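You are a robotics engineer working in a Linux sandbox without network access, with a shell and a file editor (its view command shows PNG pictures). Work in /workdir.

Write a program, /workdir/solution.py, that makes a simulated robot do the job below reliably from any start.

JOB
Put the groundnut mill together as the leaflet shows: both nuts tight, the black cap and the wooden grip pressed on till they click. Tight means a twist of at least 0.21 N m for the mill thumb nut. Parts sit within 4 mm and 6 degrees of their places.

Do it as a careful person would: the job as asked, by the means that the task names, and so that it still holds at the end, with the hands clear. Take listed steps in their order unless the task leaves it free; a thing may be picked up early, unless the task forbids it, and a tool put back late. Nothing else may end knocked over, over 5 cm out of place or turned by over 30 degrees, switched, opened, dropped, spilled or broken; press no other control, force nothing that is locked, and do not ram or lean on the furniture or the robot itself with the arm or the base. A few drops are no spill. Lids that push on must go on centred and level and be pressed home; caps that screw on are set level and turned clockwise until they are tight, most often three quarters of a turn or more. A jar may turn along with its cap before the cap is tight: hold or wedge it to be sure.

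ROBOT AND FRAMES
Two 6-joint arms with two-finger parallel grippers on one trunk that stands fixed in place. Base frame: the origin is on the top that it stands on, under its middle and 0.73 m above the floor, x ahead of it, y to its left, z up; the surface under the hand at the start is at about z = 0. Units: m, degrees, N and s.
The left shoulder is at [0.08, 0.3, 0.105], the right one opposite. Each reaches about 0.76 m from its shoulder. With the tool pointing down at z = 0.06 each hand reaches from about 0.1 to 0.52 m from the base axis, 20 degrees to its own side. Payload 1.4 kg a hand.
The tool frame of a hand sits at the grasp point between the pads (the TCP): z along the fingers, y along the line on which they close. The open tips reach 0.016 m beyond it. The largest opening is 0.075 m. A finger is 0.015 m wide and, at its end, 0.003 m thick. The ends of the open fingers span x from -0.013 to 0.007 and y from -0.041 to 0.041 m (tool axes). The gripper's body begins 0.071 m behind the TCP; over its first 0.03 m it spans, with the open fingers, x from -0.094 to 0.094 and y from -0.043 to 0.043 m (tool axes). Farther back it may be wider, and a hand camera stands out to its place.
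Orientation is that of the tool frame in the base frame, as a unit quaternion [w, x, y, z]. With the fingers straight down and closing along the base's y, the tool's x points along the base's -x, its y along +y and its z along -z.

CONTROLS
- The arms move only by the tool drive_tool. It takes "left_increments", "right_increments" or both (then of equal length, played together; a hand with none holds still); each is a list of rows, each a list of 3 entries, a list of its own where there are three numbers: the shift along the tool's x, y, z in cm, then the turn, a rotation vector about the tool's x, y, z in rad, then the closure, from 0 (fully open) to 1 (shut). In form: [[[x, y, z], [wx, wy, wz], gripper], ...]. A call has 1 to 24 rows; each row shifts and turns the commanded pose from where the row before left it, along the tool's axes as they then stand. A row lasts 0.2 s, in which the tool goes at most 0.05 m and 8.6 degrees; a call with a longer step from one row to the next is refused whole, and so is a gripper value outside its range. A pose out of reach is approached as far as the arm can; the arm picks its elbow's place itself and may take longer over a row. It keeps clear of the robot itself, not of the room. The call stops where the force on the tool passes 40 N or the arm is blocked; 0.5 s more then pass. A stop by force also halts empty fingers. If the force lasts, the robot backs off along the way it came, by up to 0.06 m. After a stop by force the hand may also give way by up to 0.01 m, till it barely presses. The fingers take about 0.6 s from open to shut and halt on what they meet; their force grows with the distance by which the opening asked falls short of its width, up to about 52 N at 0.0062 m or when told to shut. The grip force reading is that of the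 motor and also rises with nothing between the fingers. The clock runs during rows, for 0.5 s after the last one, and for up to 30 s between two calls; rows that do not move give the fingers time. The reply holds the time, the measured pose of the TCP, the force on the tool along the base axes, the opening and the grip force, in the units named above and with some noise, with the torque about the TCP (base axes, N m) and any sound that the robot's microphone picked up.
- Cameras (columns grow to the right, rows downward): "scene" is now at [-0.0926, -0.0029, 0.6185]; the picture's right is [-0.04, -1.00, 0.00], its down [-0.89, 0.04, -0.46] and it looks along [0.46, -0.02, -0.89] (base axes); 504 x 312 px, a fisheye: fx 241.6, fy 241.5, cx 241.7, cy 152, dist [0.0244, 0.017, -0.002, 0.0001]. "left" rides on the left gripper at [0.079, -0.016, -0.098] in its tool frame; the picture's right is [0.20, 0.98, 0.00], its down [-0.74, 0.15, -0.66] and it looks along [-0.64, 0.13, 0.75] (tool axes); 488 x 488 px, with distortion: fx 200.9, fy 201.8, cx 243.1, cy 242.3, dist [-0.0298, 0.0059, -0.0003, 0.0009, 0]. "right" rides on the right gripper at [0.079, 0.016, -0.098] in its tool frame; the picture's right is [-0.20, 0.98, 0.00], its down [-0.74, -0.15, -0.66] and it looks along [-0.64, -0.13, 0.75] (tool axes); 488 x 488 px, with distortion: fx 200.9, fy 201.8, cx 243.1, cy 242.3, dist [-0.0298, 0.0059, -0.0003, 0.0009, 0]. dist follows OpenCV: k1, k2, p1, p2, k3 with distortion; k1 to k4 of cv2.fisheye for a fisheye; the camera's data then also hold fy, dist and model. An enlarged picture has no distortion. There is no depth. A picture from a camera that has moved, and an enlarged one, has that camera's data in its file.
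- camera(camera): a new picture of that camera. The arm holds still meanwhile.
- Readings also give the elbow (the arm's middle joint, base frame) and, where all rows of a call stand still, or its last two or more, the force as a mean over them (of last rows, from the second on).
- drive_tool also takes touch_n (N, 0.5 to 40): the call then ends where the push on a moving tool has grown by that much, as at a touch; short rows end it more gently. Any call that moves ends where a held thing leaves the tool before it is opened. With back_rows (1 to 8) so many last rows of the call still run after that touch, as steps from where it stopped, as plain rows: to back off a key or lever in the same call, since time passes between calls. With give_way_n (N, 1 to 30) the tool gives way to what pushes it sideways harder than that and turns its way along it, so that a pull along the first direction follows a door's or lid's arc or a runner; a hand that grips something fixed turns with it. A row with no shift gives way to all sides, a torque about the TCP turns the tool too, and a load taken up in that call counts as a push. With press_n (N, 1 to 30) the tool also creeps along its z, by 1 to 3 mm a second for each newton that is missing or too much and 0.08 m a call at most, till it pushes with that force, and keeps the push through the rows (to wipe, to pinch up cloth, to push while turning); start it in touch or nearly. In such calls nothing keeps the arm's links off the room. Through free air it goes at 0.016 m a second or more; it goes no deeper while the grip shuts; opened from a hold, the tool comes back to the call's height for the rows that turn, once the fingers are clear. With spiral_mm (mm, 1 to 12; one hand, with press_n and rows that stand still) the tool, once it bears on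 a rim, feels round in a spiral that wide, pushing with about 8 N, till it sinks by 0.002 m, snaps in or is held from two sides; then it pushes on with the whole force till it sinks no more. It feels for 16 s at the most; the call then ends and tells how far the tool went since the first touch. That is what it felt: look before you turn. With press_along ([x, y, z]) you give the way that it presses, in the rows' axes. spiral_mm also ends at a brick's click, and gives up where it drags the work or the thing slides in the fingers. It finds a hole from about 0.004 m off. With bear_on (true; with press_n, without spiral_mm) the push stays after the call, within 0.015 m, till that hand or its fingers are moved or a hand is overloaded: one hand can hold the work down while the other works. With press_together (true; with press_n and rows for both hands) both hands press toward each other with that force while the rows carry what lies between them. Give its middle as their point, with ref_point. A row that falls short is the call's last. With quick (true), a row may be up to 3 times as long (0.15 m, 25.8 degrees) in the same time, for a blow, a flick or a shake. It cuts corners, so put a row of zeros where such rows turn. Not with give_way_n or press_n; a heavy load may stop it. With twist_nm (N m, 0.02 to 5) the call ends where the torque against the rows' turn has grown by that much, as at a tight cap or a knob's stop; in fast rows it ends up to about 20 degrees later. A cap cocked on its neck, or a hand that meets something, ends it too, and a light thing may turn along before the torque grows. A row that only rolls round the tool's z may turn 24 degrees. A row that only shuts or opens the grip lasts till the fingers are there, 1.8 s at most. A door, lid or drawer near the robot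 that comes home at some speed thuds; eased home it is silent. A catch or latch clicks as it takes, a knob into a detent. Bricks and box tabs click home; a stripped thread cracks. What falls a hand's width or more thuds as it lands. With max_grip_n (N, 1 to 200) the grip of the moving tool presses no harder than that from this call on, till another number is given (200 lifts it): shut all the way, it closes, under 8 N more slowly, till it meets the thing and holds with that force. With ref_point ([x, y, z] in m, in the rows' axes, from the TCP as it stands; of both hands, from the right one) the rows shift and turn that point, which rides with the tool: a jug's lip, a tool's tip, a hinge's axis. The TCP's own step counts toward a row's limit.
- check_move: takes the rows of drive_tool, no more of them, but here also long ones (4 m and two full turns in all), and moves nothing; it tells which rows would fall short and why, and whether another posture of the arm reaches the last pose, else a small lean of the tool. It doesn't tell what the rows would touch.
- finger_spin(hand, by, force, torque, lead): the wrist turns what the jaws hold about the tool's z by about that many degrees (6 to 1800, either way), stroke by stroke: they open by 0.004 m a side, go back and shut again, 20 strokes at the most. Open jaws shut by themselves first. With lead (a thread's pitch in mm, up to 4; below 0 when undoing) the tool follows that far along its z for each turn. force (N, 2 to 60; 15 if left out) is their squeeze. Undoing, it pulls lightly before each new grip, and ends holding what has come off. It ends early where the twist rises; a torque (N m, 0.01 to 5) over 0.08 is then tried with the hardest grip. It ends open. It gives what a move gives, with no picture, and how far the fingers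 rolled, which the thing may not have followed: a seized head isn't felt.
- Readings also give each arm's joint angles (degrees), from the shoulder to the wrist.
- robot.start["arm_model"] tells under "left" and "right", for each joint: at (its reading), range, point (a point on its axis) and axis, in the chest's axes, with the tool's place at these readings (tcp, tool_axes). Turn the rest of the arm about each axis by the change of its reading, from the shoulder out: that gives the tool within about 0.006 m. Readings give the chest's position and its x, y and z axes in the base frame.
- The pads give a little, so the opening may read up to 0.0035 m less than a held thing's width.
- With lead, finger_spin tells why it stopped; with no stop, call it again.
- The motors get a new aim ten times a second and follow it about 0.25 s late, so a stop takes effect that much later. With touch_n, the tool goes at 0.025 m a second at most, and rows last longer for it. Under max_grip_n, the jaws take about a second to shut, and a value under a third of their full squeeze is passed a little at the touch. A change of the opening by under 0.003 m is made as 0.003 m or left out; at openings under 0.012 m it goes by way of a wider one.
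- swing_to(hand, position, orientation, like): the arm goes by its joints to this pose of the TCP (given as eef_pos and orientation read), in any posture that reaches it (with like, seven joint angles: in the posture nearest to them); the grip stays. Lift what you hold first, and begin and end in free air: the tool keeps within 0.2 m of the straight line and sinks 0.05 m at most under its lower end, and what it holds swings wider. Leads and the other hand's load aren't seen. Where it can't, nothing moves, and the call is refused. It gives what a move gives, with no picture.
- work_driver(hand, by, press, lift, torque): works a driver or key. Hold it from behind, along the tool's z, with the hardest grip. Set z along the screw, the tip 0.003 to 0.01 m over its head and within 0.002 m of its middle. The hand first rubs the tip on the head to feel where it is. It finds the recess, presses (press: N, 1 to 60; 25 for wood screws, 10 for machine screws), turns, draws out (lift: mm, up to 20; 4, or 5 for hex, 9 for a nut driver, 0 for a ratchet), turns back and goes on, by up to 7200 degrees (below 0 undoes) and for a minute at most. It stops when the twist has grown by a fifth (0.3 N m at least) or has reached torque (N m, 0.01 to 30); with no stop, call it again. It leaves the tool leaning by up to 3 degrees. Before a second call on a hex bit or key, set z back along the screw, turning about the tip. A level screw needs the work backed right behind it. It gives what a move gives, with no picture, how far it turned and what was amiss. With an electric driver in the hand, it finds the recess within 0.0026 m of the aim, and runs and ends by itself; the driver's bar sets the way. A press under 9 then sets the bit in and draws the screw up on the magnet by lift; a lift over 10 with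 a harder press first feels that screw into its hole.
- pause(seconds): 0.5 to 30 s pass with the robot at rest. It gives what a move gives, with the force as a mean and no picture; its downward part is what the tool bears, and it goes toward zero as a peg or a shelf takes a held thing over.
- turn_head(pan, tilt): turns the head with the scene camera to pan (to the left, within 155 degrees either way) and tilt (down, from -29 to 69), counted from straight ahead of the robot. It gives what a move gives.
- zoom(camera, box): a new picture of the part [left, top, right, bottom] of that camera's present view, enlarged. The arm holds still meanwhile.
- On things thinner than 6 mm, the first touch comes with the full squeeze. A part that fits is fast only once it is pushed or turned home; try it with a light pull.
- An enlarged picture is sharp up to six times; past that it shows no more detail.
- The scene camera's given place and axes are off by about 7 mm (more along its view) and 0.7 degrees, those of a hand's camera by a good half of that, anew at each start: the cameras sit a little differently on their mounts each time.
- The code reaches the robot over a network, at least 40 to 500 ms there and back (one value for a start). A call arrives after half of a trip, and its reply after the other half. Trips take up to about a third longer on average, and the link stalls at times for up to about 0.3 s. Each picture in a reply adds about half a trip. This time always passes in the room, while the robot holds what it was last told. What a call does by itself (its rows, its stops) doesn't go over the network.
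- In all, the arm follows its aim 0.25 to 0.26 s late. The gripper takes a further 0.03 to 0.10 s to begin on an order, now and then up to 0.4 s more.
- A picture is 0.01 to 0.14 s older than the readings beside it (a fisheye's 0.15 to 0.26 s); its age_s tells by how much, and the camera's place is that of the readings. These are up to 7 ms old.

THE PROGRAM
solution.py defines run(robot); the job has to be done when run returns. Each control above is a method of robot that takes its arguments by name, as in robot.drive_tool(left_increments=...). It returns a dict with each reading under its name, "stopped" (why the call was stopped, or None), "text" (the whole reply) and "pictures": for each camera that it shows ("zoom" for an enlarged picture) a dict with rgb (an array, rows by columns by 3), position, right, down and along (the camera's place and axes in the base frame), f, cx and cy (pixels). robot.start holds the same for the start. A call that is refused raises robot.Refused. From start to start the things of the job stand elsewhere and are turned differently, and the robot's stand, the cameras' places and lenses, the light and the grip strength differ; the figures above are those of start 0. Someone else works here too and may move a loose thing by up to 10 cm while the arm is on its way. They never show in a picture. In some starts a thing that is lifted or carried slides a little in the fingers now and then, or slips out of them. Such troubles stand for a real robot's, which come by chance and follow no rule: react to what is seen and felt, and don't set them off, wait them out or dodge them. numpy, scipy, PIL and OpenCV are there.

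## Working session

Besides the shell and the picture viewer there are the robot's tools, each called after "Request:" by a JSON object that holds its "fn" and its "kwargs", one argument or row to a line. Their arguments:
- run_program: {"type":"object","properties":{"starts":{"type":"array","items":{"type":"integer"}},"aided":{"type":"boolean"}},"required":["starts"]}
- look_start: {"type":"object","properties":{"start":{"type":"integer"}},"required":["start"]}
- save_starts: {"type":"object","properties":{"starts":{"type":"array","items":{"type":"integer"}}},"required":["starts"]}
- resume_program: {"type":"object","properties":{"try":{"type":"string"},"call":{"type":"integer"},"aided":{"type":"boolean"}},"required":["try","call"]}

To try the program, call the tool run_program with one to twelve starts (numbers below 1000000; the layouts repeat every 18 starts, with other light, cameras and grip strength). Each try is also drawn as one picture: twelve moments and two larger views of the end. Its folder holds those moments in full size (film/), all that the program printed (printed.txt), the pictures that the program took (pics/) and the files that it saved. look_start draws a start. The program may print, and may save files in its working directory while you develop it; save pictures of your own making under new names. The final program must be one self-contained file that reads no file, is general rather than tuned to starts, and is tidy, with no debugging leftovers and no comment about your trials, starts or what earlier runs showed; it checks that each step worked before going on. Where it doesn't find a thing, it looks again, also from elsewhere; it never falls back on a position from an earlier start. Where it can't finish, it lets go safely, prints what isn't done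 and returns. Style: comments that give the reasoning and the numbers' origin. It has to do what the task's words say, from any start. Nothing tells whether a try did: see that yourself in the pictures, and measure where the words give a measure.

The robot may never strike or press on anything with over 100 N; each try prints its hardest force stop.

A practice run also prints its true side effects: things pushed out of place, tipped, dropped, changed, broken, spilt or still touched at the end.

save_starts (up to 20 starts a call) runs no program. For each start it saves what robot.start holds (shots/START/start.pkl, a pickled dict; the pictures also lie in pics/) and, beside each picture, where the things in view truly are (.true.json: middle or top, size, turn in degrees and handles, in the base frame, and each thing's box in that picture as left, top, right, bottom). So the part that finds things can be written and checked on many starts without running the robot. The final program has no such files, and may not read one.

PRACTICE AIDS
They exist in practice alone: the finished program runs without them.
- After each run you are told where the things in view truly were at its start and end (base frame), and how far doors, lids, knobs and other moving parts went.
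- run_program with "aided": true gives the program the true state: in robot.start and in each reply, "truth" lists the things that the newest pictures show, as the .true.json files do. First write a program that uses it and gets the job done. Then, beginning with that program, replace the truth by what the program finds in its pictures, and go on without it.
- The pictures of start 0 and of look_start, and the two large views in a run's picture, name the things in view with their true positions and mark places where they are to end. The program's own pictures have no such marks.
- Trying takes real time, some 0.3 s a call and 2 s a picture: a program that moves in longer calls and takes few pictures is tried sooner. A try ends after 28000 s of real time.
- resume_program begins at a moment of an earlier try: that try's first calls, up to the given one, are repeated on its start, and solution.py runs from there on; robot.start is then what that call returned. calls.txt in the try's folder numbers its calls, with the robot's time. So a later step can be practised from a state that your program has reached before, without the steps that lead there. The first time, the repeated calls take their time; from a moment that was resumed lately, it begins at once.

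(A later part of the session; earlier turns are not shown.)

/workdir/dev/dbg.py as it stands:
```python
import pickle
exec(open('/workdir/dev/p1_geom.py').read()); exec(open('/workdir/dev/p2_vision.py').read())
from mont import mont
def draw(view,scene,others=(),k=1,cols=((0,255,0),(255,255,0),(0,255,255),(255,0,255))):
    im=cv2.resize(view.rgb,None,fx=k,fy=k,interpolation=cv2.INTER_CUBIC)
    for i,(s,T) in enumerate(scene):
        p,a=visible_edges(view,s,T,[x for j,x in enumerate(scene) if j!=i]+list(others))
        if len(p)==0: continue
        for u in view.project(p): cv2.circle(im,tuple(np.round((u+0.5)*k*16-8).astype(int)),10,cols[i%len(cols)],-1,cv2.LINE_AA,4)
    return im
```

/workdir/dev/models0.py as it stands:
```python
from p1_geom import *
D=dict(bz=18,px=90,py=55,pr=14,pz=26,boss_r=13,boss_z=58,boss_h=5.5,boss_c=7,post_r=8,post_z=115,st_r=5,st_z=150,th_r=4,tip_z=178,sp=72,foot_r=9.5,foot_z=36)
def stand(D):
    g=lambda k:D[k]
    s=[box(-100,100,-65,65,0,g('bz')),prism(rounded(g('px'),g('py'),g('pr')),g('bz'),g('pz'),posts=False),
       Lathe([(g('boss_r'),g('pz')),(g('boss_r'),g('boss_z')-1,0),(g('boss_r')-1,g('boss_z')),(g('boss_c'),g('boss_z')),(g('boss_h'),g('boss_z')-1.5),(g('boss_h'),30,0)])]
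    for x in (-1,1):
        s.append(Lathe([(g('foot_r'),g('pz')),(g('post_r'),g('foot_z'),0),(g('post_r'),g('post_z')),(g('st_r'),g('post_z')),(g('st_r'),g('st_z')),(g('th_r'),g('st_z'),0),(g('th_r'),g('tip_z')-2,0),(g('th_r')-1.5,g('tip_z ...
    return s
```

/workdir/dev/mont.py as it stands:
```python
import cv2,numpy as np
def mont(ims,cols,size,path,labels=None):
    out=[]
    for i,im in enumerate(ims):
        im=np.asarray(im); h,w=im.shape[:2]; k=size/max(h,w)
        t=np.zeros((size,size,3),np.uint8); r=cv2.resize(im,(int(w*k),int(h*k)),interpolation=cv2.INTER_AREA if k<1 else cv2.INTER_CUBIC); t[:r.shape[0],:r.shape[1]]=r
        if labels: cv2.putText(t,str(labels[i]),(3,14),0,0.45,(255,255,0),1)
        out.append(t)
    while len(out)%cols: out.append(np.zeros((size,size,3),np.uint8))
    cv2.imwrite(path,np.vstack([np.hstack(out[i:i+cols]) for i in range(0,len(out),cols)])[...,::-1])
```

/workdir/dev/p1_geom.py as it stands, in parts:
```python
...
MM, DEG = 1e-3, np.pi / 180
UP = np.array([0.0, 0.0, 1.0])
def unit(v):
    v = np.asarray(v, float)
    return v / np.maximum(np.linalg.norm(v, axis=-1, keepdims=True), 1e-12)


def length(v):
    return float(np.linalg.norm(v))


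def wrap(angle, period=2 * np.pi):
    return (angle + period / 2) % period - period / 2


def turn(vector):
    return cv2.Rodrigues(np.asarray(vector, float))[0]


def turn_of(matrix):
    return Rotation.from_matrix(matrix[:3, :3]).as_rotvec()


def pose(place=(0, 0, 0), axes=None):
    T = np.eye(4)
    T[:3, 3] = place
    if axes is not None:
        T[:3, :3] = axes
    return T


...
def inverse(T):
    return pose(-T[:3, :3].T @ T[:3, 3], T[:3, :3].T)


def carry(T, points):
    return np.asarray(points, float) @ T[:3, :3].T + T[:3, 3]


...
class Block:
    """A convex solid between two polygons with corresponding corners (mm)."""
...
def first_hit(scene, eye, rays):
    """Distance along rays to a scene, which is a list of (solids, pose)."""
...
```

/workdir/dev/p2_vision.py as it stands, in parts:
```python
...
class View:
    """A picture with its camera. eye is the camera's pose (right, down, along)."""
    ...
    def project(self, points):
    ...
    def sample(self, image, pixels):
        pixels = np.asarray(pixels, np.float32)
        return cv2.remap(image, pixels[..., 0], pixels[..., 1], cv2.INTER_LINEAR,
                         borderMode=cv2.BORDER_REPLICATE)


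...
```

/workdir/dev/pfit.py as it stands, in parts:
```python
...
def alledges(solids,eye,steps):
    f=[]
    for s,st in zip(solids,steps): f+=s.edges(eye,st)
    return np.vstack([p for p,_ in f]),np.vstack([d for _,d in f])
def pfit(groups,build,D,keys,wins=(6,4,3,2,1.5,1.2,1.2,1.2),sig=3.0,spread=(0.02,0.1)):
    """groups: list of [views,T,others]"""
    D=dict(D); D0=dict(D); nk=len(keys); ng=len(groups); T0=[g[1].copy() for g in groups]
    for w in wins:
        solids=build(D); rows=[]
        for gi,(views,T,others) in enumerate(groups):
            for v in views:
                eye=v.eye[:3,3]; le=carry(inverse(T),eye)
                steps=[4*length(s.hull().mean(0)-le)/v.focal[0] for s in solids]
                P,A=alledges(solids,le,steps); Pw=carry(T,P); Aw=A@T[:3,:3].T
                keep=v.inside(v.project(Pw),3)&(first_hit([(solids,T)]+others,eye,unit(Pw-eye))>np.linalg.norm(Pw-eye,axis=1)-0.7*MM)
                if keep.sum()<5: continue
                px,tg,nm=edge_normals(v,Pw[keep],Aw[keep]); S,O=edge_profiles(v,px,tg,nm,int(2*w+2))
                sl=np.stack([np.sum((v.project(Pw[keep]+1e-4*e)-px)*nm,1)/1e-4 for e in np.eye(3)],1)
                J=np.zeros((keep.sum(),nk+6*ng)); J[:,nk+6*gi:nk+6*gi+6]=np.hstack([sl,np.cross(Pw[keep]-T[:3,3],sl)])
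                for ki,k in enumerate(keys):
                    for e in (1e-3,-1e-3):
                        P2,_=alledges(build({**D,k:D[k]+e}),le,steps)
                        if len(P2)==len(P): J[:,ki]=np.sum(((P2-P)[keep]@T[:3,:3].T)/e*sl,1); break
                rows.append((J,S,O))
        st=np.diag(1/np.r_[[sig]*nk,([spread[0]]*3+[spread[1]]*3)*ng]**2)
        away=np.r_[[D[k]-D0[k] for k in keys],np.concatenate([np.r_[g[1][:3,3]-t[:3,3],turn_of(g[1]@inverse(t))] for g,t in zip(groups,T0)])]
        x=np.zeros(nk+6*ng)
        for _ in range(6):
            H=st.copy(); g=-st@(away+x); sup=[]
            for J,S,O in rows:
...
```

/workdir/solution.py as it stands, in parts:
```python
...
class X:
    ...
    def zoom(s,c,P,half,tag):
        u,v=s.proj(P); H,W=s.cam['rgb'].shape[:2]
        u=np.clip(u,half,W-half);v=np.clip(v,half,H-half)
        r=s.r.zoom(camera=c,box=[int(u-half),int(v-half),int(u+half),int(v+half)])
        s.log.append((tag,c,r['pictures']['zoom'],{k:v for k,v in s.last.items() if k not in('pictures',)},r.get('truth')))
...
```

View /workdir/pics/a.png

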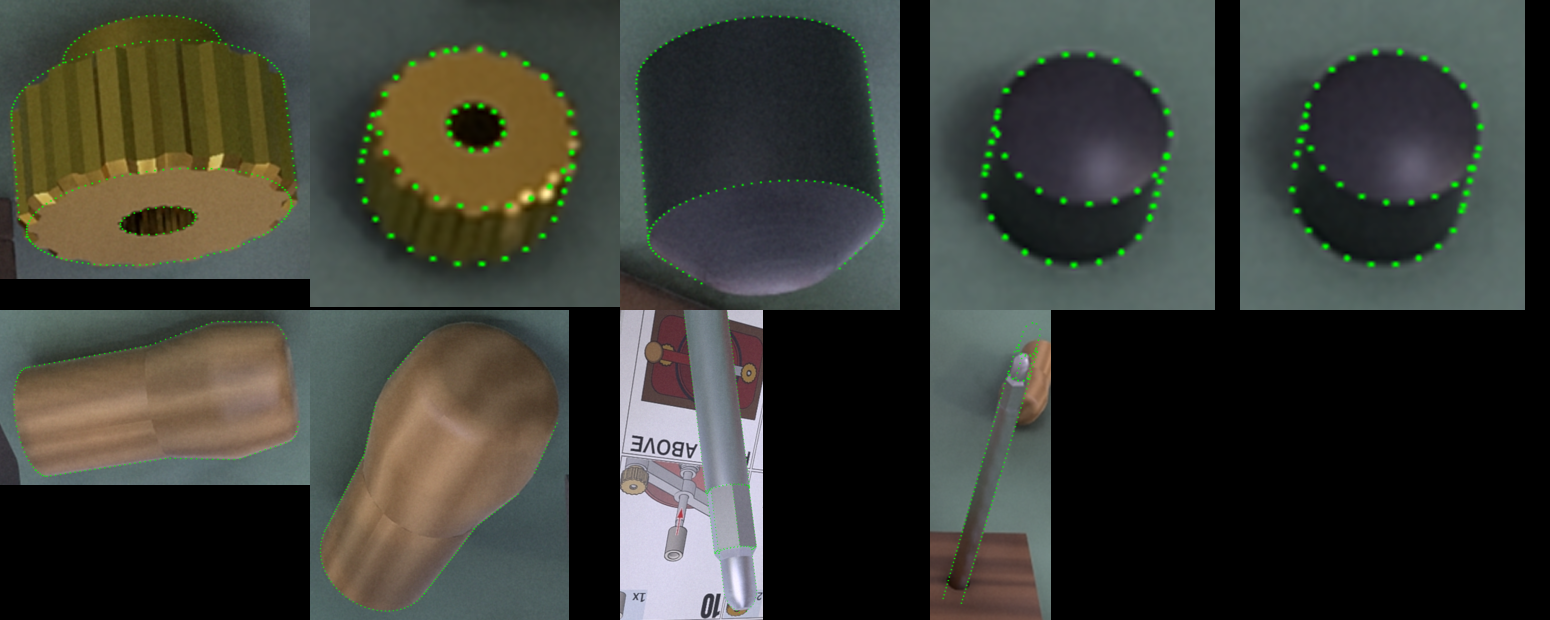

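```bash
cd /workdir/dev; python3 - <<'EOF'
s=open('pfit.py').read()
s=s.replace("        solids=build(D); rows=[]\n","        rows=[]\n").replace("            for v in views:\n","            for v in views:\n                bld=(lambda D:build(D,v.arg)) if hasattr(v,'arg') else build; solids=bld(D)\n").replace("alledges(build({**D","alledges(bld({**D")
open('pfit.py','w').write(s)
EOF
cat > t6.py <<'EOF'
exec(open('pfit.py').read())
L6=pickle.load(open('log006.pkl','rb'))
def TV(l,h='left'):
    v=View(l[2]); q=l[3][h+'_orientation']; T=pose(l[3][h+'_eef_pos'],Rotation.from_quat([*q[1:],q[0]]).as_matrix()); v.eye=inverse(T)@v.eye; v.arg=l[3][h+'_opening']*1000; return v
def fing(D,g):
    out=[]
    for s in (-1,1):
        ring=lambda x0,x1,y0,y1,yb,z:[(x0,s*(g/2),z),(x1,s*(g/2+y0),z),(x1,s*(g/2+y1),z),(x0,s*(g/2+yb),z)]
        a=ring(D['xa'],D['xb'],0,D['t'],D['t'],16); b=ring(D['xa1'],D['xb1'],0,D['t1'],D['t1'],D['z1']); c=ring(D['xa2'],D['xb2'],D['i2'],D['t2'],6,D['z2'])
        out+=[Block(a,b),Block(b,c)]
    return out
D=dict(xa=-1,xb=6,t=2,xa1=-13,xb1=7,t1=6,z1=0,xa2=-50,xb2=9,i2=2,t2=28,z2=-48)
vs=[TV(L6[i]) for i in (1,3,5)]
print(vs[0].eye.round(4))
G=[[vs,np.eye(4),[]]]
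a=[draw(v,[(fing(D,v.arg),np.eye(4))],k=2)[100:750] for v in vs]
D=pfit(G,fing,D,[k for k in D if k!='xb'],spread=(0.003,0.007),wins=(10,8,6,6,4,4,3,2,1.5,1.2,1.2))
print((G[0][1][:3,3]*1000).round(1),turn_of(G[0][1])/DEG)
a+=[draw(v,[(fing(D,v.arg),G[0][1])],k=2)[100:750] for v in vs]
cv2.imwrite('../pics/a.png',cv2.resize(np.vstack([np.hstack(a[:3]),np.hstack(a[3:])]),None,fx=.6,fy=.6,interpolation=cv2.INTER_AREA)[...,::-1])
EOF
python3 t6.py
```

```text
[[ 0.2024 -0.7389 -0.6427  0.0787]
 [ 0.9793  0.1515  0.1342 -0.0155]
 [-0.0018 -0.6566  0.7542 -0.0969]
 [ 0.      0.      0.      1.    ]]
xa=-1.71(1.99) t=0.01(0.40) xa1=-9.12(1.14) xb1=5.32(0.70) t1=-0.49(0.13) z1=9.94(0.87) xa2=-54.40(0.96) xb2=9.07(0.79) i2=1.82(0.09) t2=22.94(0.17) z2=-55.52(0.75) support [0.32 0.3  0.25]
[-3.6 -0.7  2.7] [-0.62683685 -0.51018764  0.26100562]
```

View /workdir/pics/a.png

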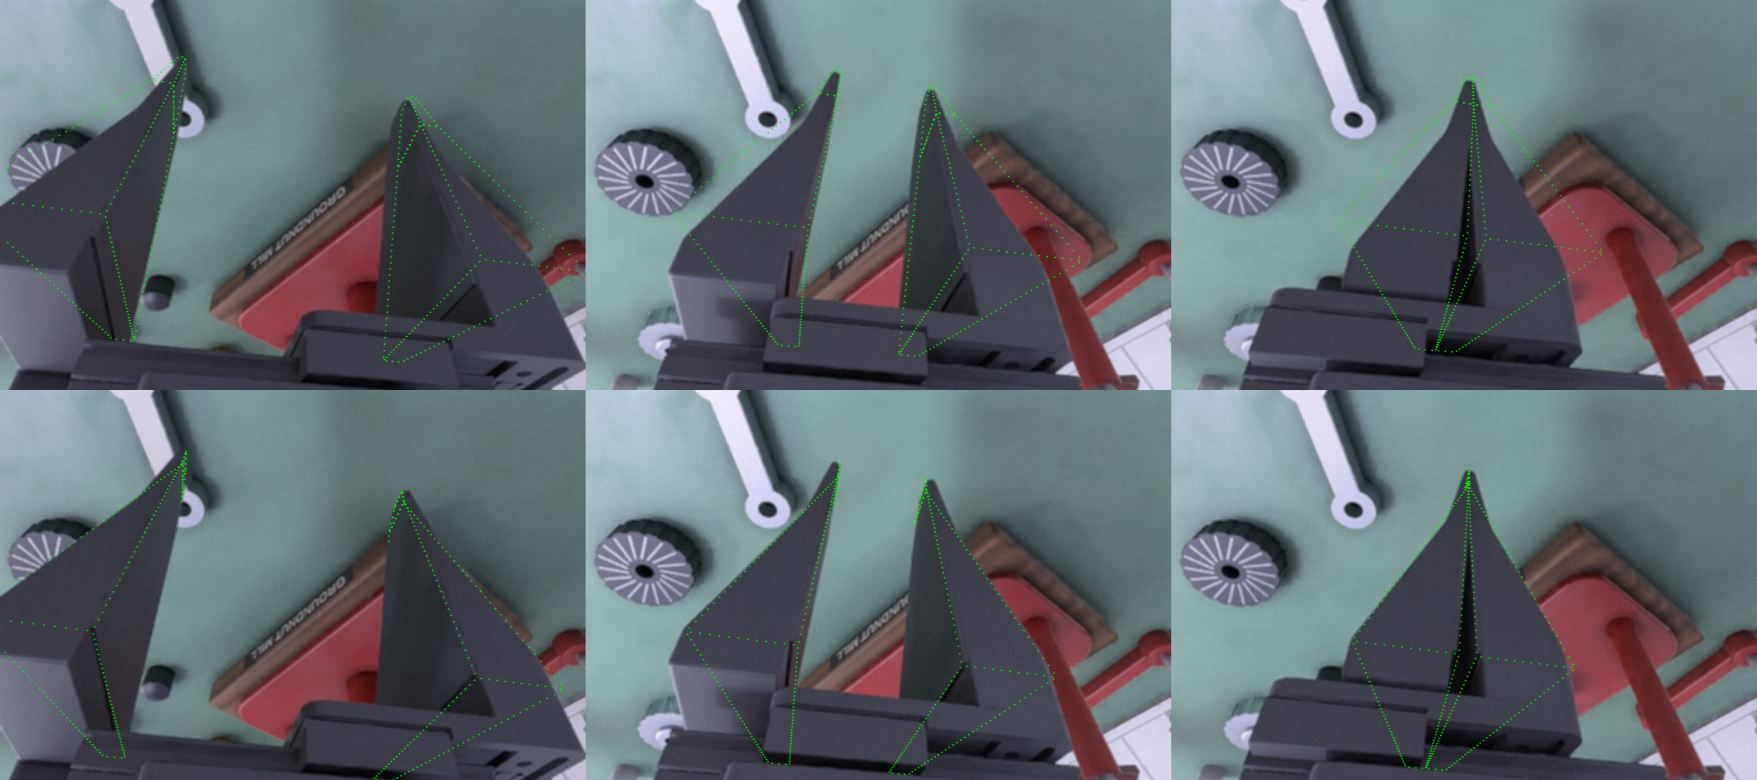

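```bash
cd /workdir/dev; python3 - <<'EOF'
s=open('pfit.py').read()
s=s.replace("                if keep.sum()<5: continue\n","""                if hasattr(v,'arg'):
                    side=unit(np.cross(Aw,Pw-eye))*0.3*MM
                    keep&=np.isinf(first_hit([(solids,T)],eye,unit(Pw+side-eye)))|np.isinf(first_hit([(solids,T)],eye,unit(Pw-side-eye)))
                    keep&=(P[:,2]>-0.05)&((P[:,2]>-0.03)|(P[:,0]>0))
                if keep.sum()<5: continue
""")
open('pfit.py','w').write(s)
EOF
cat > t6.py <<'EOF'
exec(open('pfit.py').read())
L6=pickle.load(open('log006.pkl','rb')); L5=pickle.load(open('log005.pkl','rb'))
def TV(l,h):
    v=View(l[2]); s=1 if h=='left' else -1
    u,_,vt=np.linalg.svd(np.array([[s*.2024,.9793,0],[-.7389,s*.1515,-.6566],[-.6427,s*.1342,.7542]]).T)
    v.eye=pose([.079,-.016*s,-.098],u@vt); v.arg=l[3][h+'_opening']*1000; return v
def fing(D,g):
    out=[]
    for s in (-1,1):
        ring=lambda x0,x1,y0,y1,yb,z:[(x0,s*(g/2),z),(x1,s*(g/2+y0),z),(x1,s*(g/2+y1),z),(x0,s*(g/2+yb),z)]
        a=ring(D['xa'],D['xb'],0,D['t'],D['t'],16); b=ring(D['xa1'],7,0,D['t1'],D['t1'],D['z1']); c=ring(D['xa2'],D['xb2'],D['i2'],D['t2'],6,-55)
        out+=[Block(a,b),Block(b,c)]
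    return out
D=dict(xa=-1,xb=6,t=1.7,xa1=-14,xb1=7,t1=5,z1=-4,xa2=-54,xb2=9,i2=2,t2=23)
G=[[[TV(L6[i],'left') for i in (1,3,5)]+[TV(L5[i],'left') for i in (21,)],pose([-.002,-.0005,.001]),[]],[[TV(L5[i],'right') for i in (26,30,32,34,39)]+[TV(L6[17],'right')],np.eye(4),[]]]
for g in G:
    v=g[0][0 if g is G[0] else 3]
D=pfit(G,fing,D,[k for k in D if k not in('xb1','i2')],spread=(0.003,0.004),wins=(14,10,8,6,6,4,4,3,2,1.5,1.2,1.2),sig=1.5)
for g in G: print((g[1][:3,3]*1000).round(1),turn_of(g[1])/DEG)
mont([draw(v,[(fing(D,v.arg),g[1])]) for g in G for v in g[0]][1:9],4,400,'../pics/a.png')
EOF
python3 t6.py
```

```text
xa=-0.68(0.32) xb=9.78(0.29) t=0.04(0.04) xa1=-19.13(0.51) t1=5.43(0.17) z1=-5.67(0.32) xa2=-53.30(1.30) xb2=10.58(0.61) t2=22.65(0.42) support [0.53 0.58 0.45 0.48 0.49 0.75 0.38 0.49 0.32 0.63]
[-5.  -1.   3.4] [-0.60497064  0.15649117  0.09486954]
[-0.6 -0.3 -2.3] [ 0.05737651 -0.11021156  0.13751957]
```

View /workdir/pics/a.png

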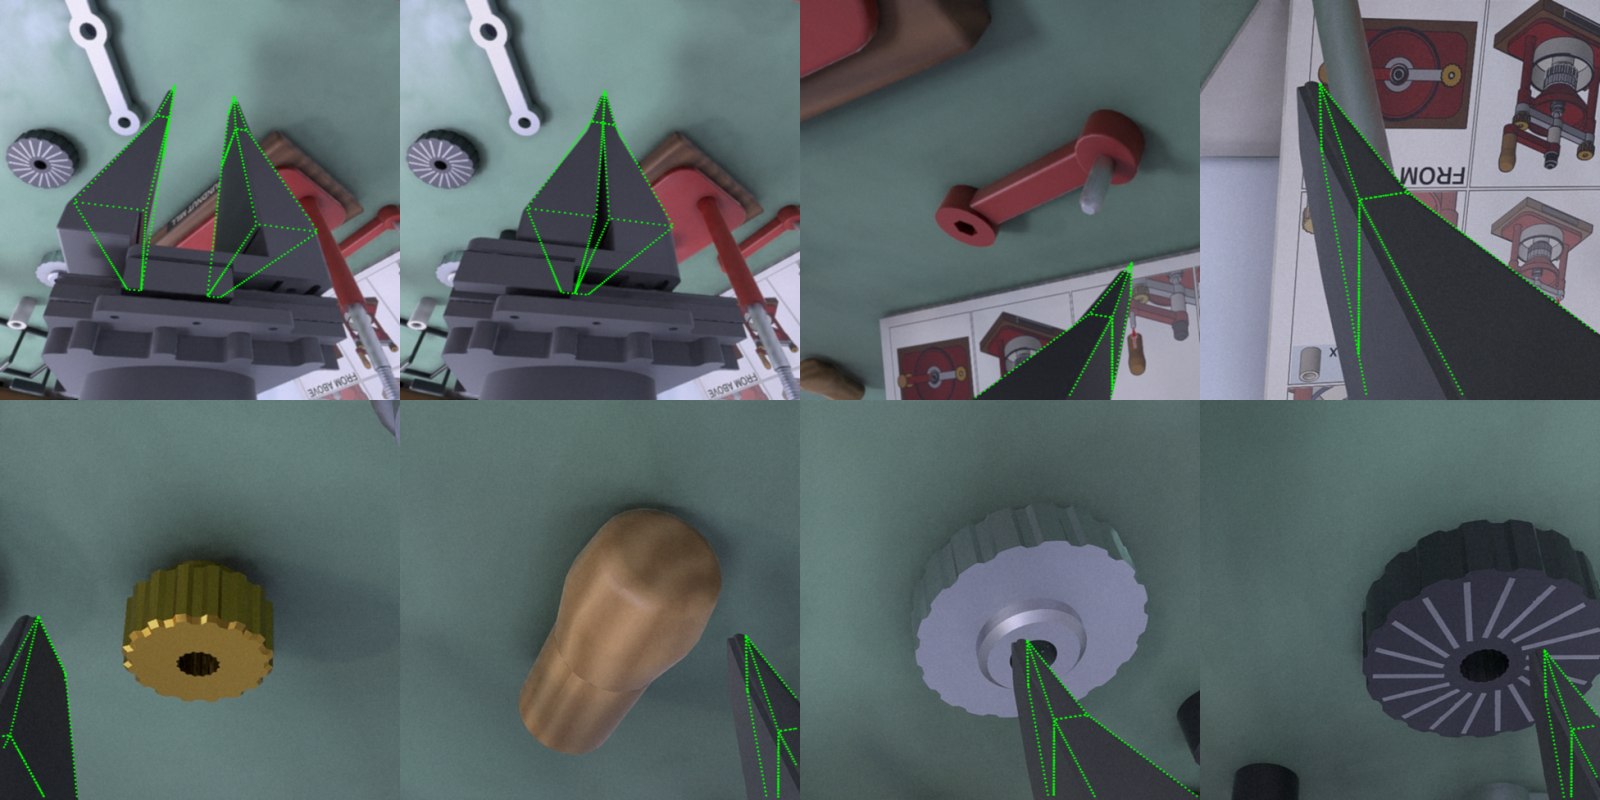

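```bash
cd /workdir/dev; cat > p4_kin.py <<'EOF'


# ----------------------------------------------------------------------------
# The arm's geometry.
# ----------------------------------------------------------------------------
def spins(axis, angles):
    """Rotation matrices about one coordinate axis, for an array of angles."""
    R = np.zeros(np.shape(angles) + (3, 3))
    i, j = (axis + 1) % 3, (axis + 2) % 3
    R[..., axis, axis] = 1
    R[..., i, i] = R[..., j, j] = np.cos(angles)
    R[..., j, i], R[..., i, j] = np.sin(angles), -np.sin(angles)
    return R


LEVEL_HAND = np.array([[0, 0, 1], [0, 1, 0], [-1, 0, 0]], float)  # fingers along x, camera below


def hand_axes(heading, tilt, roll=0.0):
    """Tool axes with the fingers `tilt` from straight down, towards `heading`."""
    return turn(UP * heading) @ spins(1, np.pi / 2 - tilt) @ spins(0, roll) @ LEVEL_HAND


class Linkage:
    """Closed-form kinematics for arrays of poses. The six joints are: azimuth,
    upper arm's elevation, elbow bend, wrist bend, wrist yaw and roll."""

    def __init__(self, model, chest):
        point, axis = np.array(model["point"]) + chest, unit(model["axis"])
        self.base, shoulder, elbow, wrist = point[0], point[1], point[3], point[4]
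        ends = np.linalg.lstsq(np.c_[axis[5], -axis[6]], point[6] - point[5], rcond=None)[0]
        cross = point[6] + ends[1] * axis[6]  # where the yaw and roll axes meet
        tool = pose(np.array(model["tcp"]) + chest, np.array(model["tool_axes"]).T)
        self.shoulder = np.array([length((shoulder - self.base)[:2]), shoulder[2]])
        self.links = length(elbow - shoulder), length(wrist - elbow), length(cross - wrist)
        self.offset = -carry(inverse(tool), cross)
        now = self.joints(tool)
        room = (np.array(model["range"]) - np.array(model["at"])[:, None])[[0, 1, 3, 4, 5, 6]] * DEG
        # Each joint's sense follows from its axis; these are the axes of mine.
        side = np.array([-np.sin(now[0]), np.cos(now[0]), 0])
        mine = [UP, -side, side, side, np.cross(unit(cross - wrist), side), tool[:3, 2]]
        sense = np.sign(np.sum(axis[[0, 1, 3, 4, 5, 6]] * mine, 1))
        self.low, self.high = np.sort(now[:, None] + sense[:, None] * room, 1).T

    def joints(self, T):
        """Joint angles for tool poses; NaN where the arm is too short."""
        R = T[..., :3, :3]
        w = T[..., :3, 3] - R @ self.offset - [*self.base[:2], 0]
        azimuth = np.arctan2(w[..., 1], w[..., 0])
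        local = spins(2, -azimuth) @ R @ LEVEL_HAND.T
        yaw = np.arcsin(np.clip(local[..., 1, 0], -1, 1))
        pitch = np.arctan2(local[..., 2, 0], local[..., 0, 0])
        roll = np.arctan2(-local[..., 1, 2], local[..., 1, 1])
        upper, fore, short = self.links
        out = np.hypot(w[..., 0], w[..., 1]) - self.shoulder[0] - short * np.cos(pitch)
        up = w[..., 2] - self.shoulder[1] - short * np.sin(pitch)
        with np.errstate(invalid="ignore"):
            bend = np.arccos((out ** 2 + up ** 2 - upper ** 2 - fore ** 2) / (2 * upper * fore))
        lift = np.arctan2(up, out) + np.arctan2(fore * np.sin(bend), upper + fore * np.cos(bend))
        return np.stack([azimuth, lift, bend, wrap(lift - bend - pitch), yaw, roll], -1)

    def skeleton(self, q):
        """Shoulder, elbow, wrist and wrist cross for joint angles."""
        slopes = np.cumsum(q[..., 1:4] * [1, -1, -1], -1)
        steps = np.stack([np.cos(slopes), np.sin(slopes)], -1) * np.array(self.links)[:, None]
        plane = self.shoulder + np.cumsum(np.concatenate([0 * steps[..., :1, :], steps], -2), -2)
        return np.stack([self.base[0] + plane[..., 0] * np.cos(q[..., :1]),
                         self.base[1] + plane[..., 0] * np.sin(q[..., :1]), plane[..., 1]], -1)

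    def tool(self, q):
        q = np.asarray(q, float)
        T = np.zeros(q.shape[:-1] + (4, 4))
        T[..., :3, :3] = (spins(2, q[..., 0]) @ spins(1, q[..., 2] + q[..., 3] - q[..., 1])
                          @ spins(2, q[..., 4]) @ spins(0, q[..., 5]) @ LEVEL_HAND)
        T[..., :3, 3] = self.skeleton(q)[..., 3, :] + T[..., :3, :3] @ self.offset
        T[..., 3, 3] = 1
        return T

    def slack(self, q):
        """How far the joints are from their nearest stop (negative: out of reach).
        A nearly straight elbow counts as a stop, as the arm is unsteady there."""
        room = np.minimum(q - self.low, self.high - q).min(-1)
        return np.nan_to_num(np.minimum(room, q[..., 2] - 18 * DEG), nan=-1.0)
EOF
cat > t7.py <<'EOF'
exec(open('dbg.py').read()); exec(open('p4_kin.py').read())
d=pickle.load(open('/workdir/shots/0/start.pkl','rb'))
K={h:Linkage(d['arm_model'][h],np.array(d['chest position'])) for h in('left','right')}
for k in K.values(): print(k.links,k.offset,k.shoulder,(k.low/DEG).round(1),(k.high/DEG).round(1))
L=pickle.load(open('log006.pkl','rb'))
for i,h in((1,'left'),(7,'left'),(9,'left'),(11,'right'),(17,'right')):
    r=L[i][3]; q=r[h+'_orientation']; T=pose(r[h+'_eef_pos'],Rotation.from_quat([*q[1:],q[0]]).as_matrix())
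    j=K[h].joints(T); print((j/DEG).round(1),r[h+'_joint angles'],np.abs(K[h].tool(j)-T).max(),K[h].skeleton(j)[1].round(4),r[h+'_elbow'])
print(hand_axes(0,0).round(2))
EOF
python3 t7.py
cat > exp2.py <<'EOF'
import pickle
class A:
    def __init__(s,robot,h):
        s.r=robot;s.h=h;s.k=Linkage(robot.start['arm_model'][h],np.array(robot.start['chest position'])); s.read(robot.start); s.cmd=s.T.copy(); s.g=0
    def read(s,r):
        s.last=r; q=r[s.h+'_orientation']; s.T=pose(r[s.h+'_eef_pos'],Rotation.from_quat([*q[1:],q[0]]).as_matrix()); s.q=s.k.joints(s.T)
    def goq(s,q,still=0,speed=1):
        q0=s.k.joints(s.cmd); dense=s.k.tool(q0+np.linspace(0,1,30)[:,None]*(q-q0))
        n=int(max(np.linalg.norm(np.diff(dense[:,:3,3],axis=0),axis=1).max()*29/0.04,max(length(turn_of(inverse(a)@b)) for a,b in zip(dense,dense[1:]))*29/0.12)/speed)+1
        rows=[]
        for T in s.k.tool(q0+np.linspace(0,1,n+1)[1:,None]*(q-q0)):
            d=inverse(s.cmd)@T; rows.append([(d[:3,3]*100).tolist(),turn_of(d).tolist(),s.g]); s.cmd=T
        rows+=[[[0,0,0],[0,0,0],s.g]]*still
        for i in range(0,len(rows),24):
            s.read(s.r.drive_tool(**{s.h+'_increments':rows[i:i+24]}))
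            if s.last['stopped'] or 'reach' in s.last['text']: print('!!',s.last['stopped'],[l for l in s.last['text'].split('\n') if 'reach' in l])
def run(robot):
    log=[]; rng=np.random.default_rng(0)
    a=A(robot,'left'); b=A(robot,'right')
    park=np.radians([0,130,75,40,0,0])
    for x in (a,b):
        x.goq(x.k.joints(pose([0.33,x.T[1,3],0.3],hand_axes(0,50*DEG))))
        x.goq(park); print('park err',((x.q-park)/DEG).round(2))
        r=robot.zoom(camera=x.h,box=[150,150,330,330]); log.append(('tips',x.h,r['pictures']['zoom'],x.last,None))
    robot.turn_head(pan=5,tilt=55)
    r=robot.camera(camera='scene'); log.append(('scene','scene',r['pictures']['scene'],a.last,None))
    for y in (50,140):
        for x in (60,170,280):
            r=robot.zoom(camera='scene',box=[x,y,x+140,y+140]); log.append(('tile','scene',r['pictures']['zoom'],a.last,None))
    v=View(log[2][2]); rgb=v.rgb.astype(float); red=((rgb[...,0]>1.6*rgb[...,1])&(rgb[...,0]>50)).astype(np.float32)
    g=np.array([[x,y,0.026] for x in np.linspace(-.045,.045,6) for y in np.linspace(-.085,.085,9)])
    _,sx,sy=max((v.sample(red,v.project(g+[x,y,0])[None]).mean(),x,y) for x in np.arange(.3,.5,.005) for y in np.arange(-.05,.32,.005))
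    print('stand',sx,sy)
    az=np.arctan2(sy-0.3,sx-0.06)
    n=0
    while n<14:
        hd=az+rng.uniform(-.6,.5); tl=rng.uniform(15,50)*DEG; z=rng.uniform(0.21,0.28); back=rng.uniform(0,0.08)+(tl-0.3)*0.1
        T=pose([sx-back*np.cos(hd),sy-back*np.sin(hd),z],hand_axes(hd,tl)); q=a.k.joints(T)
        if a.k.slack(q)<4*DEG or a.k.skeleton(q)[:,1].max()>max(sy+0.3,0.31): continue
        n+=1; a.goq(q); log.append(('move',q,a.q,a.last['left_joint angles']))
        r=robot.camera(camera='left'); log.append(('view','left',r['pictures']['left'],a.last,(sx,sy)))
        u=View(r['pictures']['left']).project([sx,sy,0.07])[0].clip(120,368).astype(int).tolist()
        r=robot.zoom(camera='left',box=[u[0]-120,u[1]-120,u[0]+120,u[1]+120]); log.append(('zoom','left',r['pictures']['zoom'],a.last,(sx,sy)))
        if n%5==0:
            for i in range(16):
                q=q+rng.choice([0,0.3,0.6,1.2],6)*rng.choice([-1,1],6)*DEG; a.goq(q); log.append(('small',q,a.q,a.last['left_joint angles']))
    pickle.dump(log,open('log.pkl','wb'))
EOF
cat p1_geom.py p2_vision.py p4_kin.py exp2.py > ../solution.py
```

```text
(0.2640630985200318, 0.2522166727240687, 0.0740103793248724) [4.40211463e-02 4.83788695e-05 1.66260511e-01] [0.02000025 0.1049    ] [-173.   -28.   -11.8  -74.2  -88.  -118. ] [148.  178.  161.2 101.8  88.  118. ]
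(0.2640698581815047, 0.25222943920169194, 0.07403035133003488) [ 4.39839594e-02 -5.06028432e-05  1.66313035e-01] [0.02000025 0.1049    ] [-148.   -28.   -11.8  -74.2  -88.  -118. ] [173.  178.  161.2 101.8  88.  118. ]
[-54.3  80.8  89.1  91.5   1.6   5.8] [54.3, 9.2, 0.0, 102.8, 77.7, 91.7, -5.8] 1.942890293094024e-16 [0.0965 0.2493 0.3656] [0.096, 0.249, 0.3661]
[-31.  108.7 108.   -1.6 -59.2 -51.7] [31.0, -18.6, 0.0, 121.9, -15.5, 30.8, 51.8] 2.0122792321330962e-16 [0.0049 0.3331 0.3551] [0.0048, 0.333, 0.3549]
[-36.9 117.3 111.2   6.8 -53.6  25.5] [36.9, -27.3, 0.0, 125.1, -7.2, 36.4, -25.4] 5.2562121322097255e-16 [-0.0208  0.3607  0.3395] [-0.0212, 0.361, 0.34]
[  5.3  99.6  89.9  62.1  27.4 -31.2] [5.3, -9.6, 0.0, 103.6, 48.4, 62.6, -31.4] 2.7755575615628914e-16 [ 0.036  -0.3023  0.3652] [0.0359, -0.3022, 0.365]
[ -3.4  37.8  33.1  80.6  26.6 -60.4] [-3.4, 52.2, 0.0, 46.9, 66.8, 63.4, -60.5] 4.0419056990259605e-16 [ 0.2884 -0.3135  0.2667] [0.288, -0.3129, 0.267]
[[-1.  0.  0.]
 [ 0.  1.  0.]
 [-0.  0. -1.]]
```

Request:
{"fn": "run_program", "kwargs": {
  "starts": [0,3,14],
  "aided": true
}}

```text
start 0: the program ran to its end; ended at 61 s after 88 calls; force stops 0; side effects: none; picture: runs/007_start0/film.png
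truly, at the start (base frame, m): paste bowl middle [0.405, 0.283, 0.017], turned -98.0 degrees; mill spindle middle [0.418, -0.19, 0.1], turned -92.0 degrees; lower burr middle [0.153, -0.037, 0.008], turned 146.0 degrees; upper burr middle [0.243, -0.178, 0.011], turned -37.0 degrees; feed worm middle [0.384, -0.265, 0.017], turned 147.0 degrees; mill hopper middle [0.219, 0.271, 0.026], turned -176.0 degrees; bridge bar middle [0.127, 0.089, 0.007], turned 143.0 degrees; spacer collar middle [0.243, -0.285, 0.015], turned 36.0 degrees; mill crank middle [0.477, 0.083, 0.021], turned 99.0 degrees; mill thumb nut middle [0.346, -0.145, 0.01], turned -18.0 degrees; mill thumb nut middle [0.45, -0.318, 0.01], turned 32.0 degrees; spindle cap middle [0.256, -0.098, 0.01], turned -14.0 degrees; crank grip middle [0.603, -0.266, 0.014], turned -25.0 degrees; little burner cap middle [0.425, -0.385, 0.008], turned -90.0 degrees; spindle holder middle [0.418, -0.19, 0.023], turned -92.0 degrees; burner crown middle [0.425, -0.48, 0.011], turned -90.0 degrees
truly, at the end (base frame, m): paste bowl middle [0.405, 0.283, 0.017], turned -98.0 degrees; mill spindle middle [0.418, -0.19, 0.1], turned -92.0 degrees; lower burr middle [0.153, -0.037, 0.008], turned 146.0 degrees; upper burr middle [0.243, -0.178, 0.011], turned -37.0 degrees; feed worm middle [0.384, -0.265, 0.017], turned 147.0 degrees; mill hopper middle [0.219, 0.271, 0.026], turned -176.0 degrees; bridge bar middle [0.127, 0.089, 0.007], turned 143.0 degrees; spacer collar middle [0.243, -0.285, 0.015], turned 36.0 degrees; mill crank middle [0.477, 0.083, 0.021], turned 99.0 degrees; mill thumb nut middle [0.346, -0.145, 0.01], turned -18.0 degrees; mill thumb nut middle [0.45, -0.318, 0.01], turned 32.0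 degrees; spindle cap middle [0.256, -0.098, 0.01], turned -14.0 degrees; crank grip middle [0.603, -0.266, 0.014], turned -25.0 degrees; mill stand middle [0.355, 0.02, 0.089], turned -90.0 degrees; leaflet middle [0.634, 0.094, 0.133], turned -88.0 degrees; spindle holder middle [0.418, -0.19, 0.023], turned -92.0 degrees
park err [-0.23 -0.03  0.34  0.5   0.93 -0.35]
park err [-0.99  0.1  -0.04  1.32  0.81  0.79]
stand 0.36000000000000004 0.024999999999999953

start 3: the program ran to its end; ended at 60 s after 88 calls; force stops 0; side effects: none; picture: runs/007_start3/film.png
truly, at the start (base frame, m): paste bowl middle [0.472, 0.343, 0.017], turned -78.0 degrees; mill spindle middle [0.49, -0.079, 0.1], turned -95.0 degrees; lower burr middle [0.313, -0.049, 0.008], turned -95.0 degrees; upper burr middle [0.185, -0.014, 0.011], turned -85.0 degrees; feed worm middle [0.282, 0.119, 0.017], turned 10.0 degrees; mill hopper middle [0.295, 0.369, 0.026], turned -179.0 degrees; bridge bar middle [0.223, 0.22, 0.007], turned 137.0 degrees; spacer collar middle [0.409, -0.097, 0.015], turned 131.0 degrees; mill crank middle [0.517, 0.055, 0.021], turned 73.0 degrees; mill thumb nut middle [0.57, -0.194, 0.01], turned -109.0 degrees; mill thumb nut middle [0.367, -0.185, 0.01], turned 74.0 degrees; spindle cap middle [0.417, -0.195, 0.01], turned -77.0 degrees; crank grip middle [0.492, -0.198, 0.014], turned -99.0 degrees; little burner cap middle [0.475, -0.285, 0.008], turned -90.0 degrees; square pan support middle [0.32, -0.335, 0.023], turned -90.0 degrees; burner crown middle [0.475, -0.38, 0.011], turned -90.0 degrees
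truly, at the end (base frame, m): paste bowl middle [0.472, 0.343, 0.017], turned -78.0 degrees; mill spindle middle [0.49, -0.079, 0.1], turned -95.0 degrees; lower burr middle [0.313, -0.049, 0.008], turned -95.0 degrees; upper burr middle [0.185, -0.014, 0.011], turned -85.0 degrees; feed worm middle [0.282, 0.119, 0.017], turned 10.0 degrees; mill hopper middle [0.295, 0.369, 0.026], turned -179.0 degrees; bridge bar middle [0.223, 0.22, 0.007], turned 137.0 degrees; spacer collar middle [0.409, -0.097, 0.015], turned 131.0 degrees; mill crank middle [0.517, 0.055, 0.021], turned 73.0 degrees; mill thumb nut middle [0.57, -0.194, 0.01], turned -109.0 degrees; mill thumb nut middle [0.367, -0.185, 0.01], turned 74.0 degrees; spindle cap middle [0.417, -0.195, 0.01], turned -77.0 degrees; crank grip middle [0.492, -0.198, 0.014], turned -99.0 degrees; mill stand middle [0.405, 0.12, 0.089], turned -90.0 degrees; leaflet middle [0.684, 0.08, 0.133], turned -92.0 degrees; spindle holder middle [0.49, -0.079, 0.023], turned -95.0 degrees
park err [-0.25  0.13  0.16  1.57  0.62  0.35]
park err [-1.01  0.21  0.4   1.32  0.65  0.93]
stand 0.4150000000000001 0.10999999999999992

start 14: the program ran to its end; ended at 69 s after 88 calls; force stops 0; side effects: none; picture: runs/007_start14/film.png
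truly, at the start (base frame, m): paste bowl middle [0.393, 0.515, 0.017], turned -100.0 degrees; mill spindle middle [0.513, 0.026, 0.1], turned -86.0 degrees; lower burr middle [0.164, 0.291, 0.008], turned 143.0 degrees; upper burr middle [0.34, -0.036, 0.011], turned 85.0 degrees; feed worm middle [0.302, 0.309, 0.017], turned 28.0 degrees; mill hopper middle [0.211, 0.494, 0.026], turned 160.0 degrees; bridge bar middle [0.258, 0.181, 0.007], turned -83.0 degrees; spacer collar middle [0.506, 0.15, 0.015], turned -162.0 degrees; mill crank middle [0.539, 0.272, 0.021], turned -98.0 degrees; mill thumb nut middle [0.398, 0.099, 0.01], turned -83.0 degrees; mill thumb nut middle [0.347, 0.038, 0.01], turned -113.0 degrees; spindle cap middle [0.322, 0.089, 0.01], turned -83.0 degrees; crank grip middle [0.607, -0.064, 0.014], turned -96.0 degrees; mill stand middle [0.405, 0.27, 0.089], turned -90.0 degrees; burner crown middle [0.475, -0.23, 0.011], turned -90.0 degrees; one-ring cooker middle [0.448, -0.42, 0.04], turned -90.0 degrees
truly, at the end (base frame, m): paste bowl middle [0.393, 0.515, 0.017], turned -100.0 degrees; mill spindle middle [0.513, 0.026, 0.1], turned -86.0 degrees; lower burr middle [0.164, 0.291, 0.008], turned 143.0 degrees; upper burr middle [0.34, -0.036, 0.011], turned 85.0 degrees; feed worm middle [0.302, 0.309, 0.017], turned 28.0 degrees; mill hopper middle [0.211, 0.494, 0.026], turned 160.0 degrees; bridge bar middle [0.258, 0.181, 0.007], turned -83.0 degrees; spacer collar middle [0.506, 0.15, 0.015], turned -162.0 degrees; mill crank middle [0.539, 0.272, 0.021], turned -98.0 degrees; mill thumb nut middle [0.398, 0.099, 0.01], turned -83.0 degrees; mill thumb nut middle [0.347, 0.038, 0.01], turned -113.0 degrees; spindle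 cap middle [0.322, 0.089, 0.01], turned -83.0 degrees; crank grip middle [0.607, -0.064, 0.014], turned -96.0 degrees; mill stand middle [0.405, 0.27, 0.089], turned -90.0 degrees; leaflet middle [0.682, 0.217, 0.133], turned -89.0 degrees; spindle holder middle [0.513, 0.026, 0.023], turned -86.0 degrees
park err [-2.32 -0.29 -0.22  1.37  2.83 -0.2 ]
park err [ 0.06 -0.12 -0.33  1.89 -0.74  0.23]
stand 0.4050000000000001 0.27999999999999986
```

```bash
cd /workdir/dev; cat > t8.py <<'EOF'
exec(open('dbg.py').read()); exec(open('p4_kin.py').read())
import models0 as M
np.set_printoptions(linewidth=200,suppress=True)
ims=[]
for s in (0,3,14):
    L=pickle.load(open(f'../runs/007_start{s}/log.pkl','rb'))
    mv=[l for l in L if l[0] in('move','small')]
    print('start',s)
    big=np.array([np.r_[(l[2]-l[1])/DEG,np.sign(l[1]-p[1])] for p,l in zip(mv,mv[1:]) if l[0]=='move'])
    print(' big: mean',big[:,:6].mean(0).round(2),'lag',(-big[:,:6]*big[:,6:]).mean(0).round(2),'sd',big[:,:6].std(0).round(2))
    if s in(0,14):
      for p,l in list(zip(mv,mv[1:]))[4:16]: print('  dcmd',((l[1]-p[1])/DEG).round(1),'dq',((l[2]-p[2])/DEG).round(2),'cmd-q',((l[1]-l[2])/DEG).round(2))
    ims+=[L[0][2]['rgb'],L[1][2]['rgb'],L[2][2]['rgb']]
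mont(ims,3,420,'../pics/a.png')
EOF
python3 t8.py
```

```text
start 0
 big: mean [ 0.09 -0.08  0.03 -0.05  0.07 -0.24] lag [0.12 0.27 0.35 0.98 1.12 1.41] sd [0.2  0.38 0.53 1.23 1.18 1.5 ]
  dcmd [-1.2  0.  -0.6 -0.6  1.2  0.6] dq [-1.1   0.12 -0.37 -0.75  1.1  -0.38] cmd-q [-0.4   0.2  -0.11 -0.65  0.97  0.15]
  dcmd [ 0.  -1.2  0.6  0.3  0.6 -0.6] dq [-0.09 -0.75  0.7  -0.05  0.82 -0.2 ] cmd-q [-0.31 -0.25 -0.21 -0.3   0.76 -0.25]
  dcmd [ 1.2  0.3 -0.3 -1.2 -0.3  0. ] dq [ 1.06 -0.18 -0.7  -0.58  0.08  0.03] cmd-q [-0.17  0.23  0.19 -0.92  0.37 -0.29]
  dcmd [-0.3 -1.2  0.3  0.   1.2 -1.2] dq [-0.27 -0.81  0.53 -0.57  0.57 -0.61] cmd-q [-0.2  -0.16 -0.04 -0.36  1.01 -0.88]
  dcmd [ 1.2 -0.3  1.2 -1.2  0.6  0. ] dq [ 1.2  -0.49  0.85 -0.74  1.07 -0.27] cmd-q [-0.2   0.04  0.3  -0.81  0.53 -0.61]
  dcmd [ 1.2  0.   0.6 -0.6  1.2  0.3] dq [ 1.25  0.06  0.95 -0.93  0.53 -0.06] cmd-q [-0.25 -0.02 -0.05 -0.48  1.2  -0.24]
  dcmd [ 0.   0.3 -0.6  0.  -0.6  0.6] dq [-0.25  0.07 -0.41 -0.14  0.39  0.13] cmd-q [-0.01  0.2  -0.23 -0.33  0.21  0.22]
  dcmd [ 0.   0.3  0.   0.3 -1.2 -0.6] dq [-0.03  0.28 -0.02 -0.02 -0.29 -0.17] cmd-q [ 0.02  0.22 -0.21 -0.01 -0.71 -0.2 ]
  dcmd [-1.2  1.2 -0.3 -0.3 -0.3  0.6] dq [-1.03  1.02 -0.4   0.07 -0.64  0.11] cmd-q [-0.14  0.39 -0.11 -0.38 -0.36  0.29]
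  dcmd [-0.6  0.6  1.2  1.2  0.   0. ] dq [-0.61  0.88  1.12 -0.03 -0.01 -0.02] cmd-q [-0.13  0.11 -0.03  0.85 -0.35  0.31]
  dcmd [ 1.2  0.   0.  -1.2  0.   1.2] dq [ 1.1  -0.06 -0.1   0.06 -0.27  0.62] cmd-q [-0.03  0.17  0.08 -0.42 -0.08  0.88]
  dcmd [-0.3 -1.2  0.3  1.2  0.   0.3] dq [-0.38 -0.93  0.32 -0.01  0.27  0.37] cmd-q [ 0.04 -0.1   0.06  0.79 -0.35  0.82]
start 3
 big: mean [ 0.1   0.17  0.23 -0.11  0.19 -0.25] lag [0.1  0.25 0.26 1.13 1.27 1.35] sd [0.14 0.25 0.28 1.27 1.31 1.41]
start 14
 big: mean [-0.12  0.05  0.1  -0.04  0.3  -0.38] lag [0.15 0.2  0.16 1.06 1.35 1.54] sd [0.41 0.3  0.33 1.17 1.42 1.61]
  dcmd [-1.2  0.  -0.6 -0.6  1.2  0.6] dq [-0.71  0.17 -0.45 -0.73 -0.55  1.76] cmd-q [ 0.12 -0.04 -0.36 -0.57  0.38  0.95]
  dcmd [ 0.  -1.2  0.6  0.3  0.6 -0.6] dq [-0.06 -1.12  0.2  -0.01  0.47 -0.01] cmd-q [ 0.17 -0.12  0.04 -0.27  0.51  0.36]
  dcmd [ 1.2  0.3 -0.3 -1.2 -0.3  0. ] dq [ 1.01 -0.19 -0.41 -0.63  0.08  0.02] cmd-q [ 0.37  0.37  0.15 -0.84  0.13  0.35]
  dcmd [-0.3 -1.2  0.3  0.   1.2 -1.2] dq [-0.14 -0.57  0.38 -0.32  0.87 -0.64] cmd-q [ 0.2  -0.26  0.07 -0.51  0.46 -0.21]
  dcmd [ 1.2 -0.3  1.2 -1.2  0.6  0. ] dq [ 1.22 -0.32  1.36 -1.12  0.71 -0.05] cmd-q [ 0.18 -0.25 -0.09 -0.59  0.35 -0.16]
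  dcmd [ 1.2  0.   0.6 -0.6  1.2  0.3] dq [ 1.36 -0.25  0.46 -0.55  0.8   0.14] cmd-q [ 0.02  0.    0.05 -0.65  0.75 -0.  ]
  dcmd [ 0.   0.3 -0.6  0.  -0.6  0.6] dq [ 0.02 -0.04 -0.78 -0.09  0.15  0.02] cmd-q [ 0.01  0.34  0.22 -0.56 -0.    0.57]
  dcmd [ 0.   0.3  0.   0.3 -1.2 -0.6] dq [-0.25  0.27 -0.19  0.17 -0.47 -0.  ] cmd-q [ 0.25  0.37  0.41 -0.42 -0.74 -0.02]
  dcmd [-1.2  1.2 -0.3 -0.3 -0.3  0.6] dq [-0.68  1.24  0.1  -0.21 -0.77  0.16] cmd-q [-0.27  0.34  0.01 -0.51 -0.27  0.42]
  dcmd [-0.6  0.6  1.2  1.2  0.   0. ] dq [-0.91  0.64  0.71  0.34 -0.02  0.03] cmd-q [ 0.03  0.3   0.5   0.34 -0.25  0.39]
  dcmd [ 1.2  0.   0.  -1.2  0.   1.2] dq [ 1.36  0.06  0.05  0.03 -0.09  0.96] cmd-q [-0.12  0.24  0.44 -0.88 -0.16  0.63]
  dcmd [-0.3 -1.2  0.3  1.2  0.   0.3] dq [-0.21 -0.7   0.79 -0.05 -0.12  0.47] cmd-q [-0.21 -0.27 -0.05  0.37 -0.04  0.46]
```

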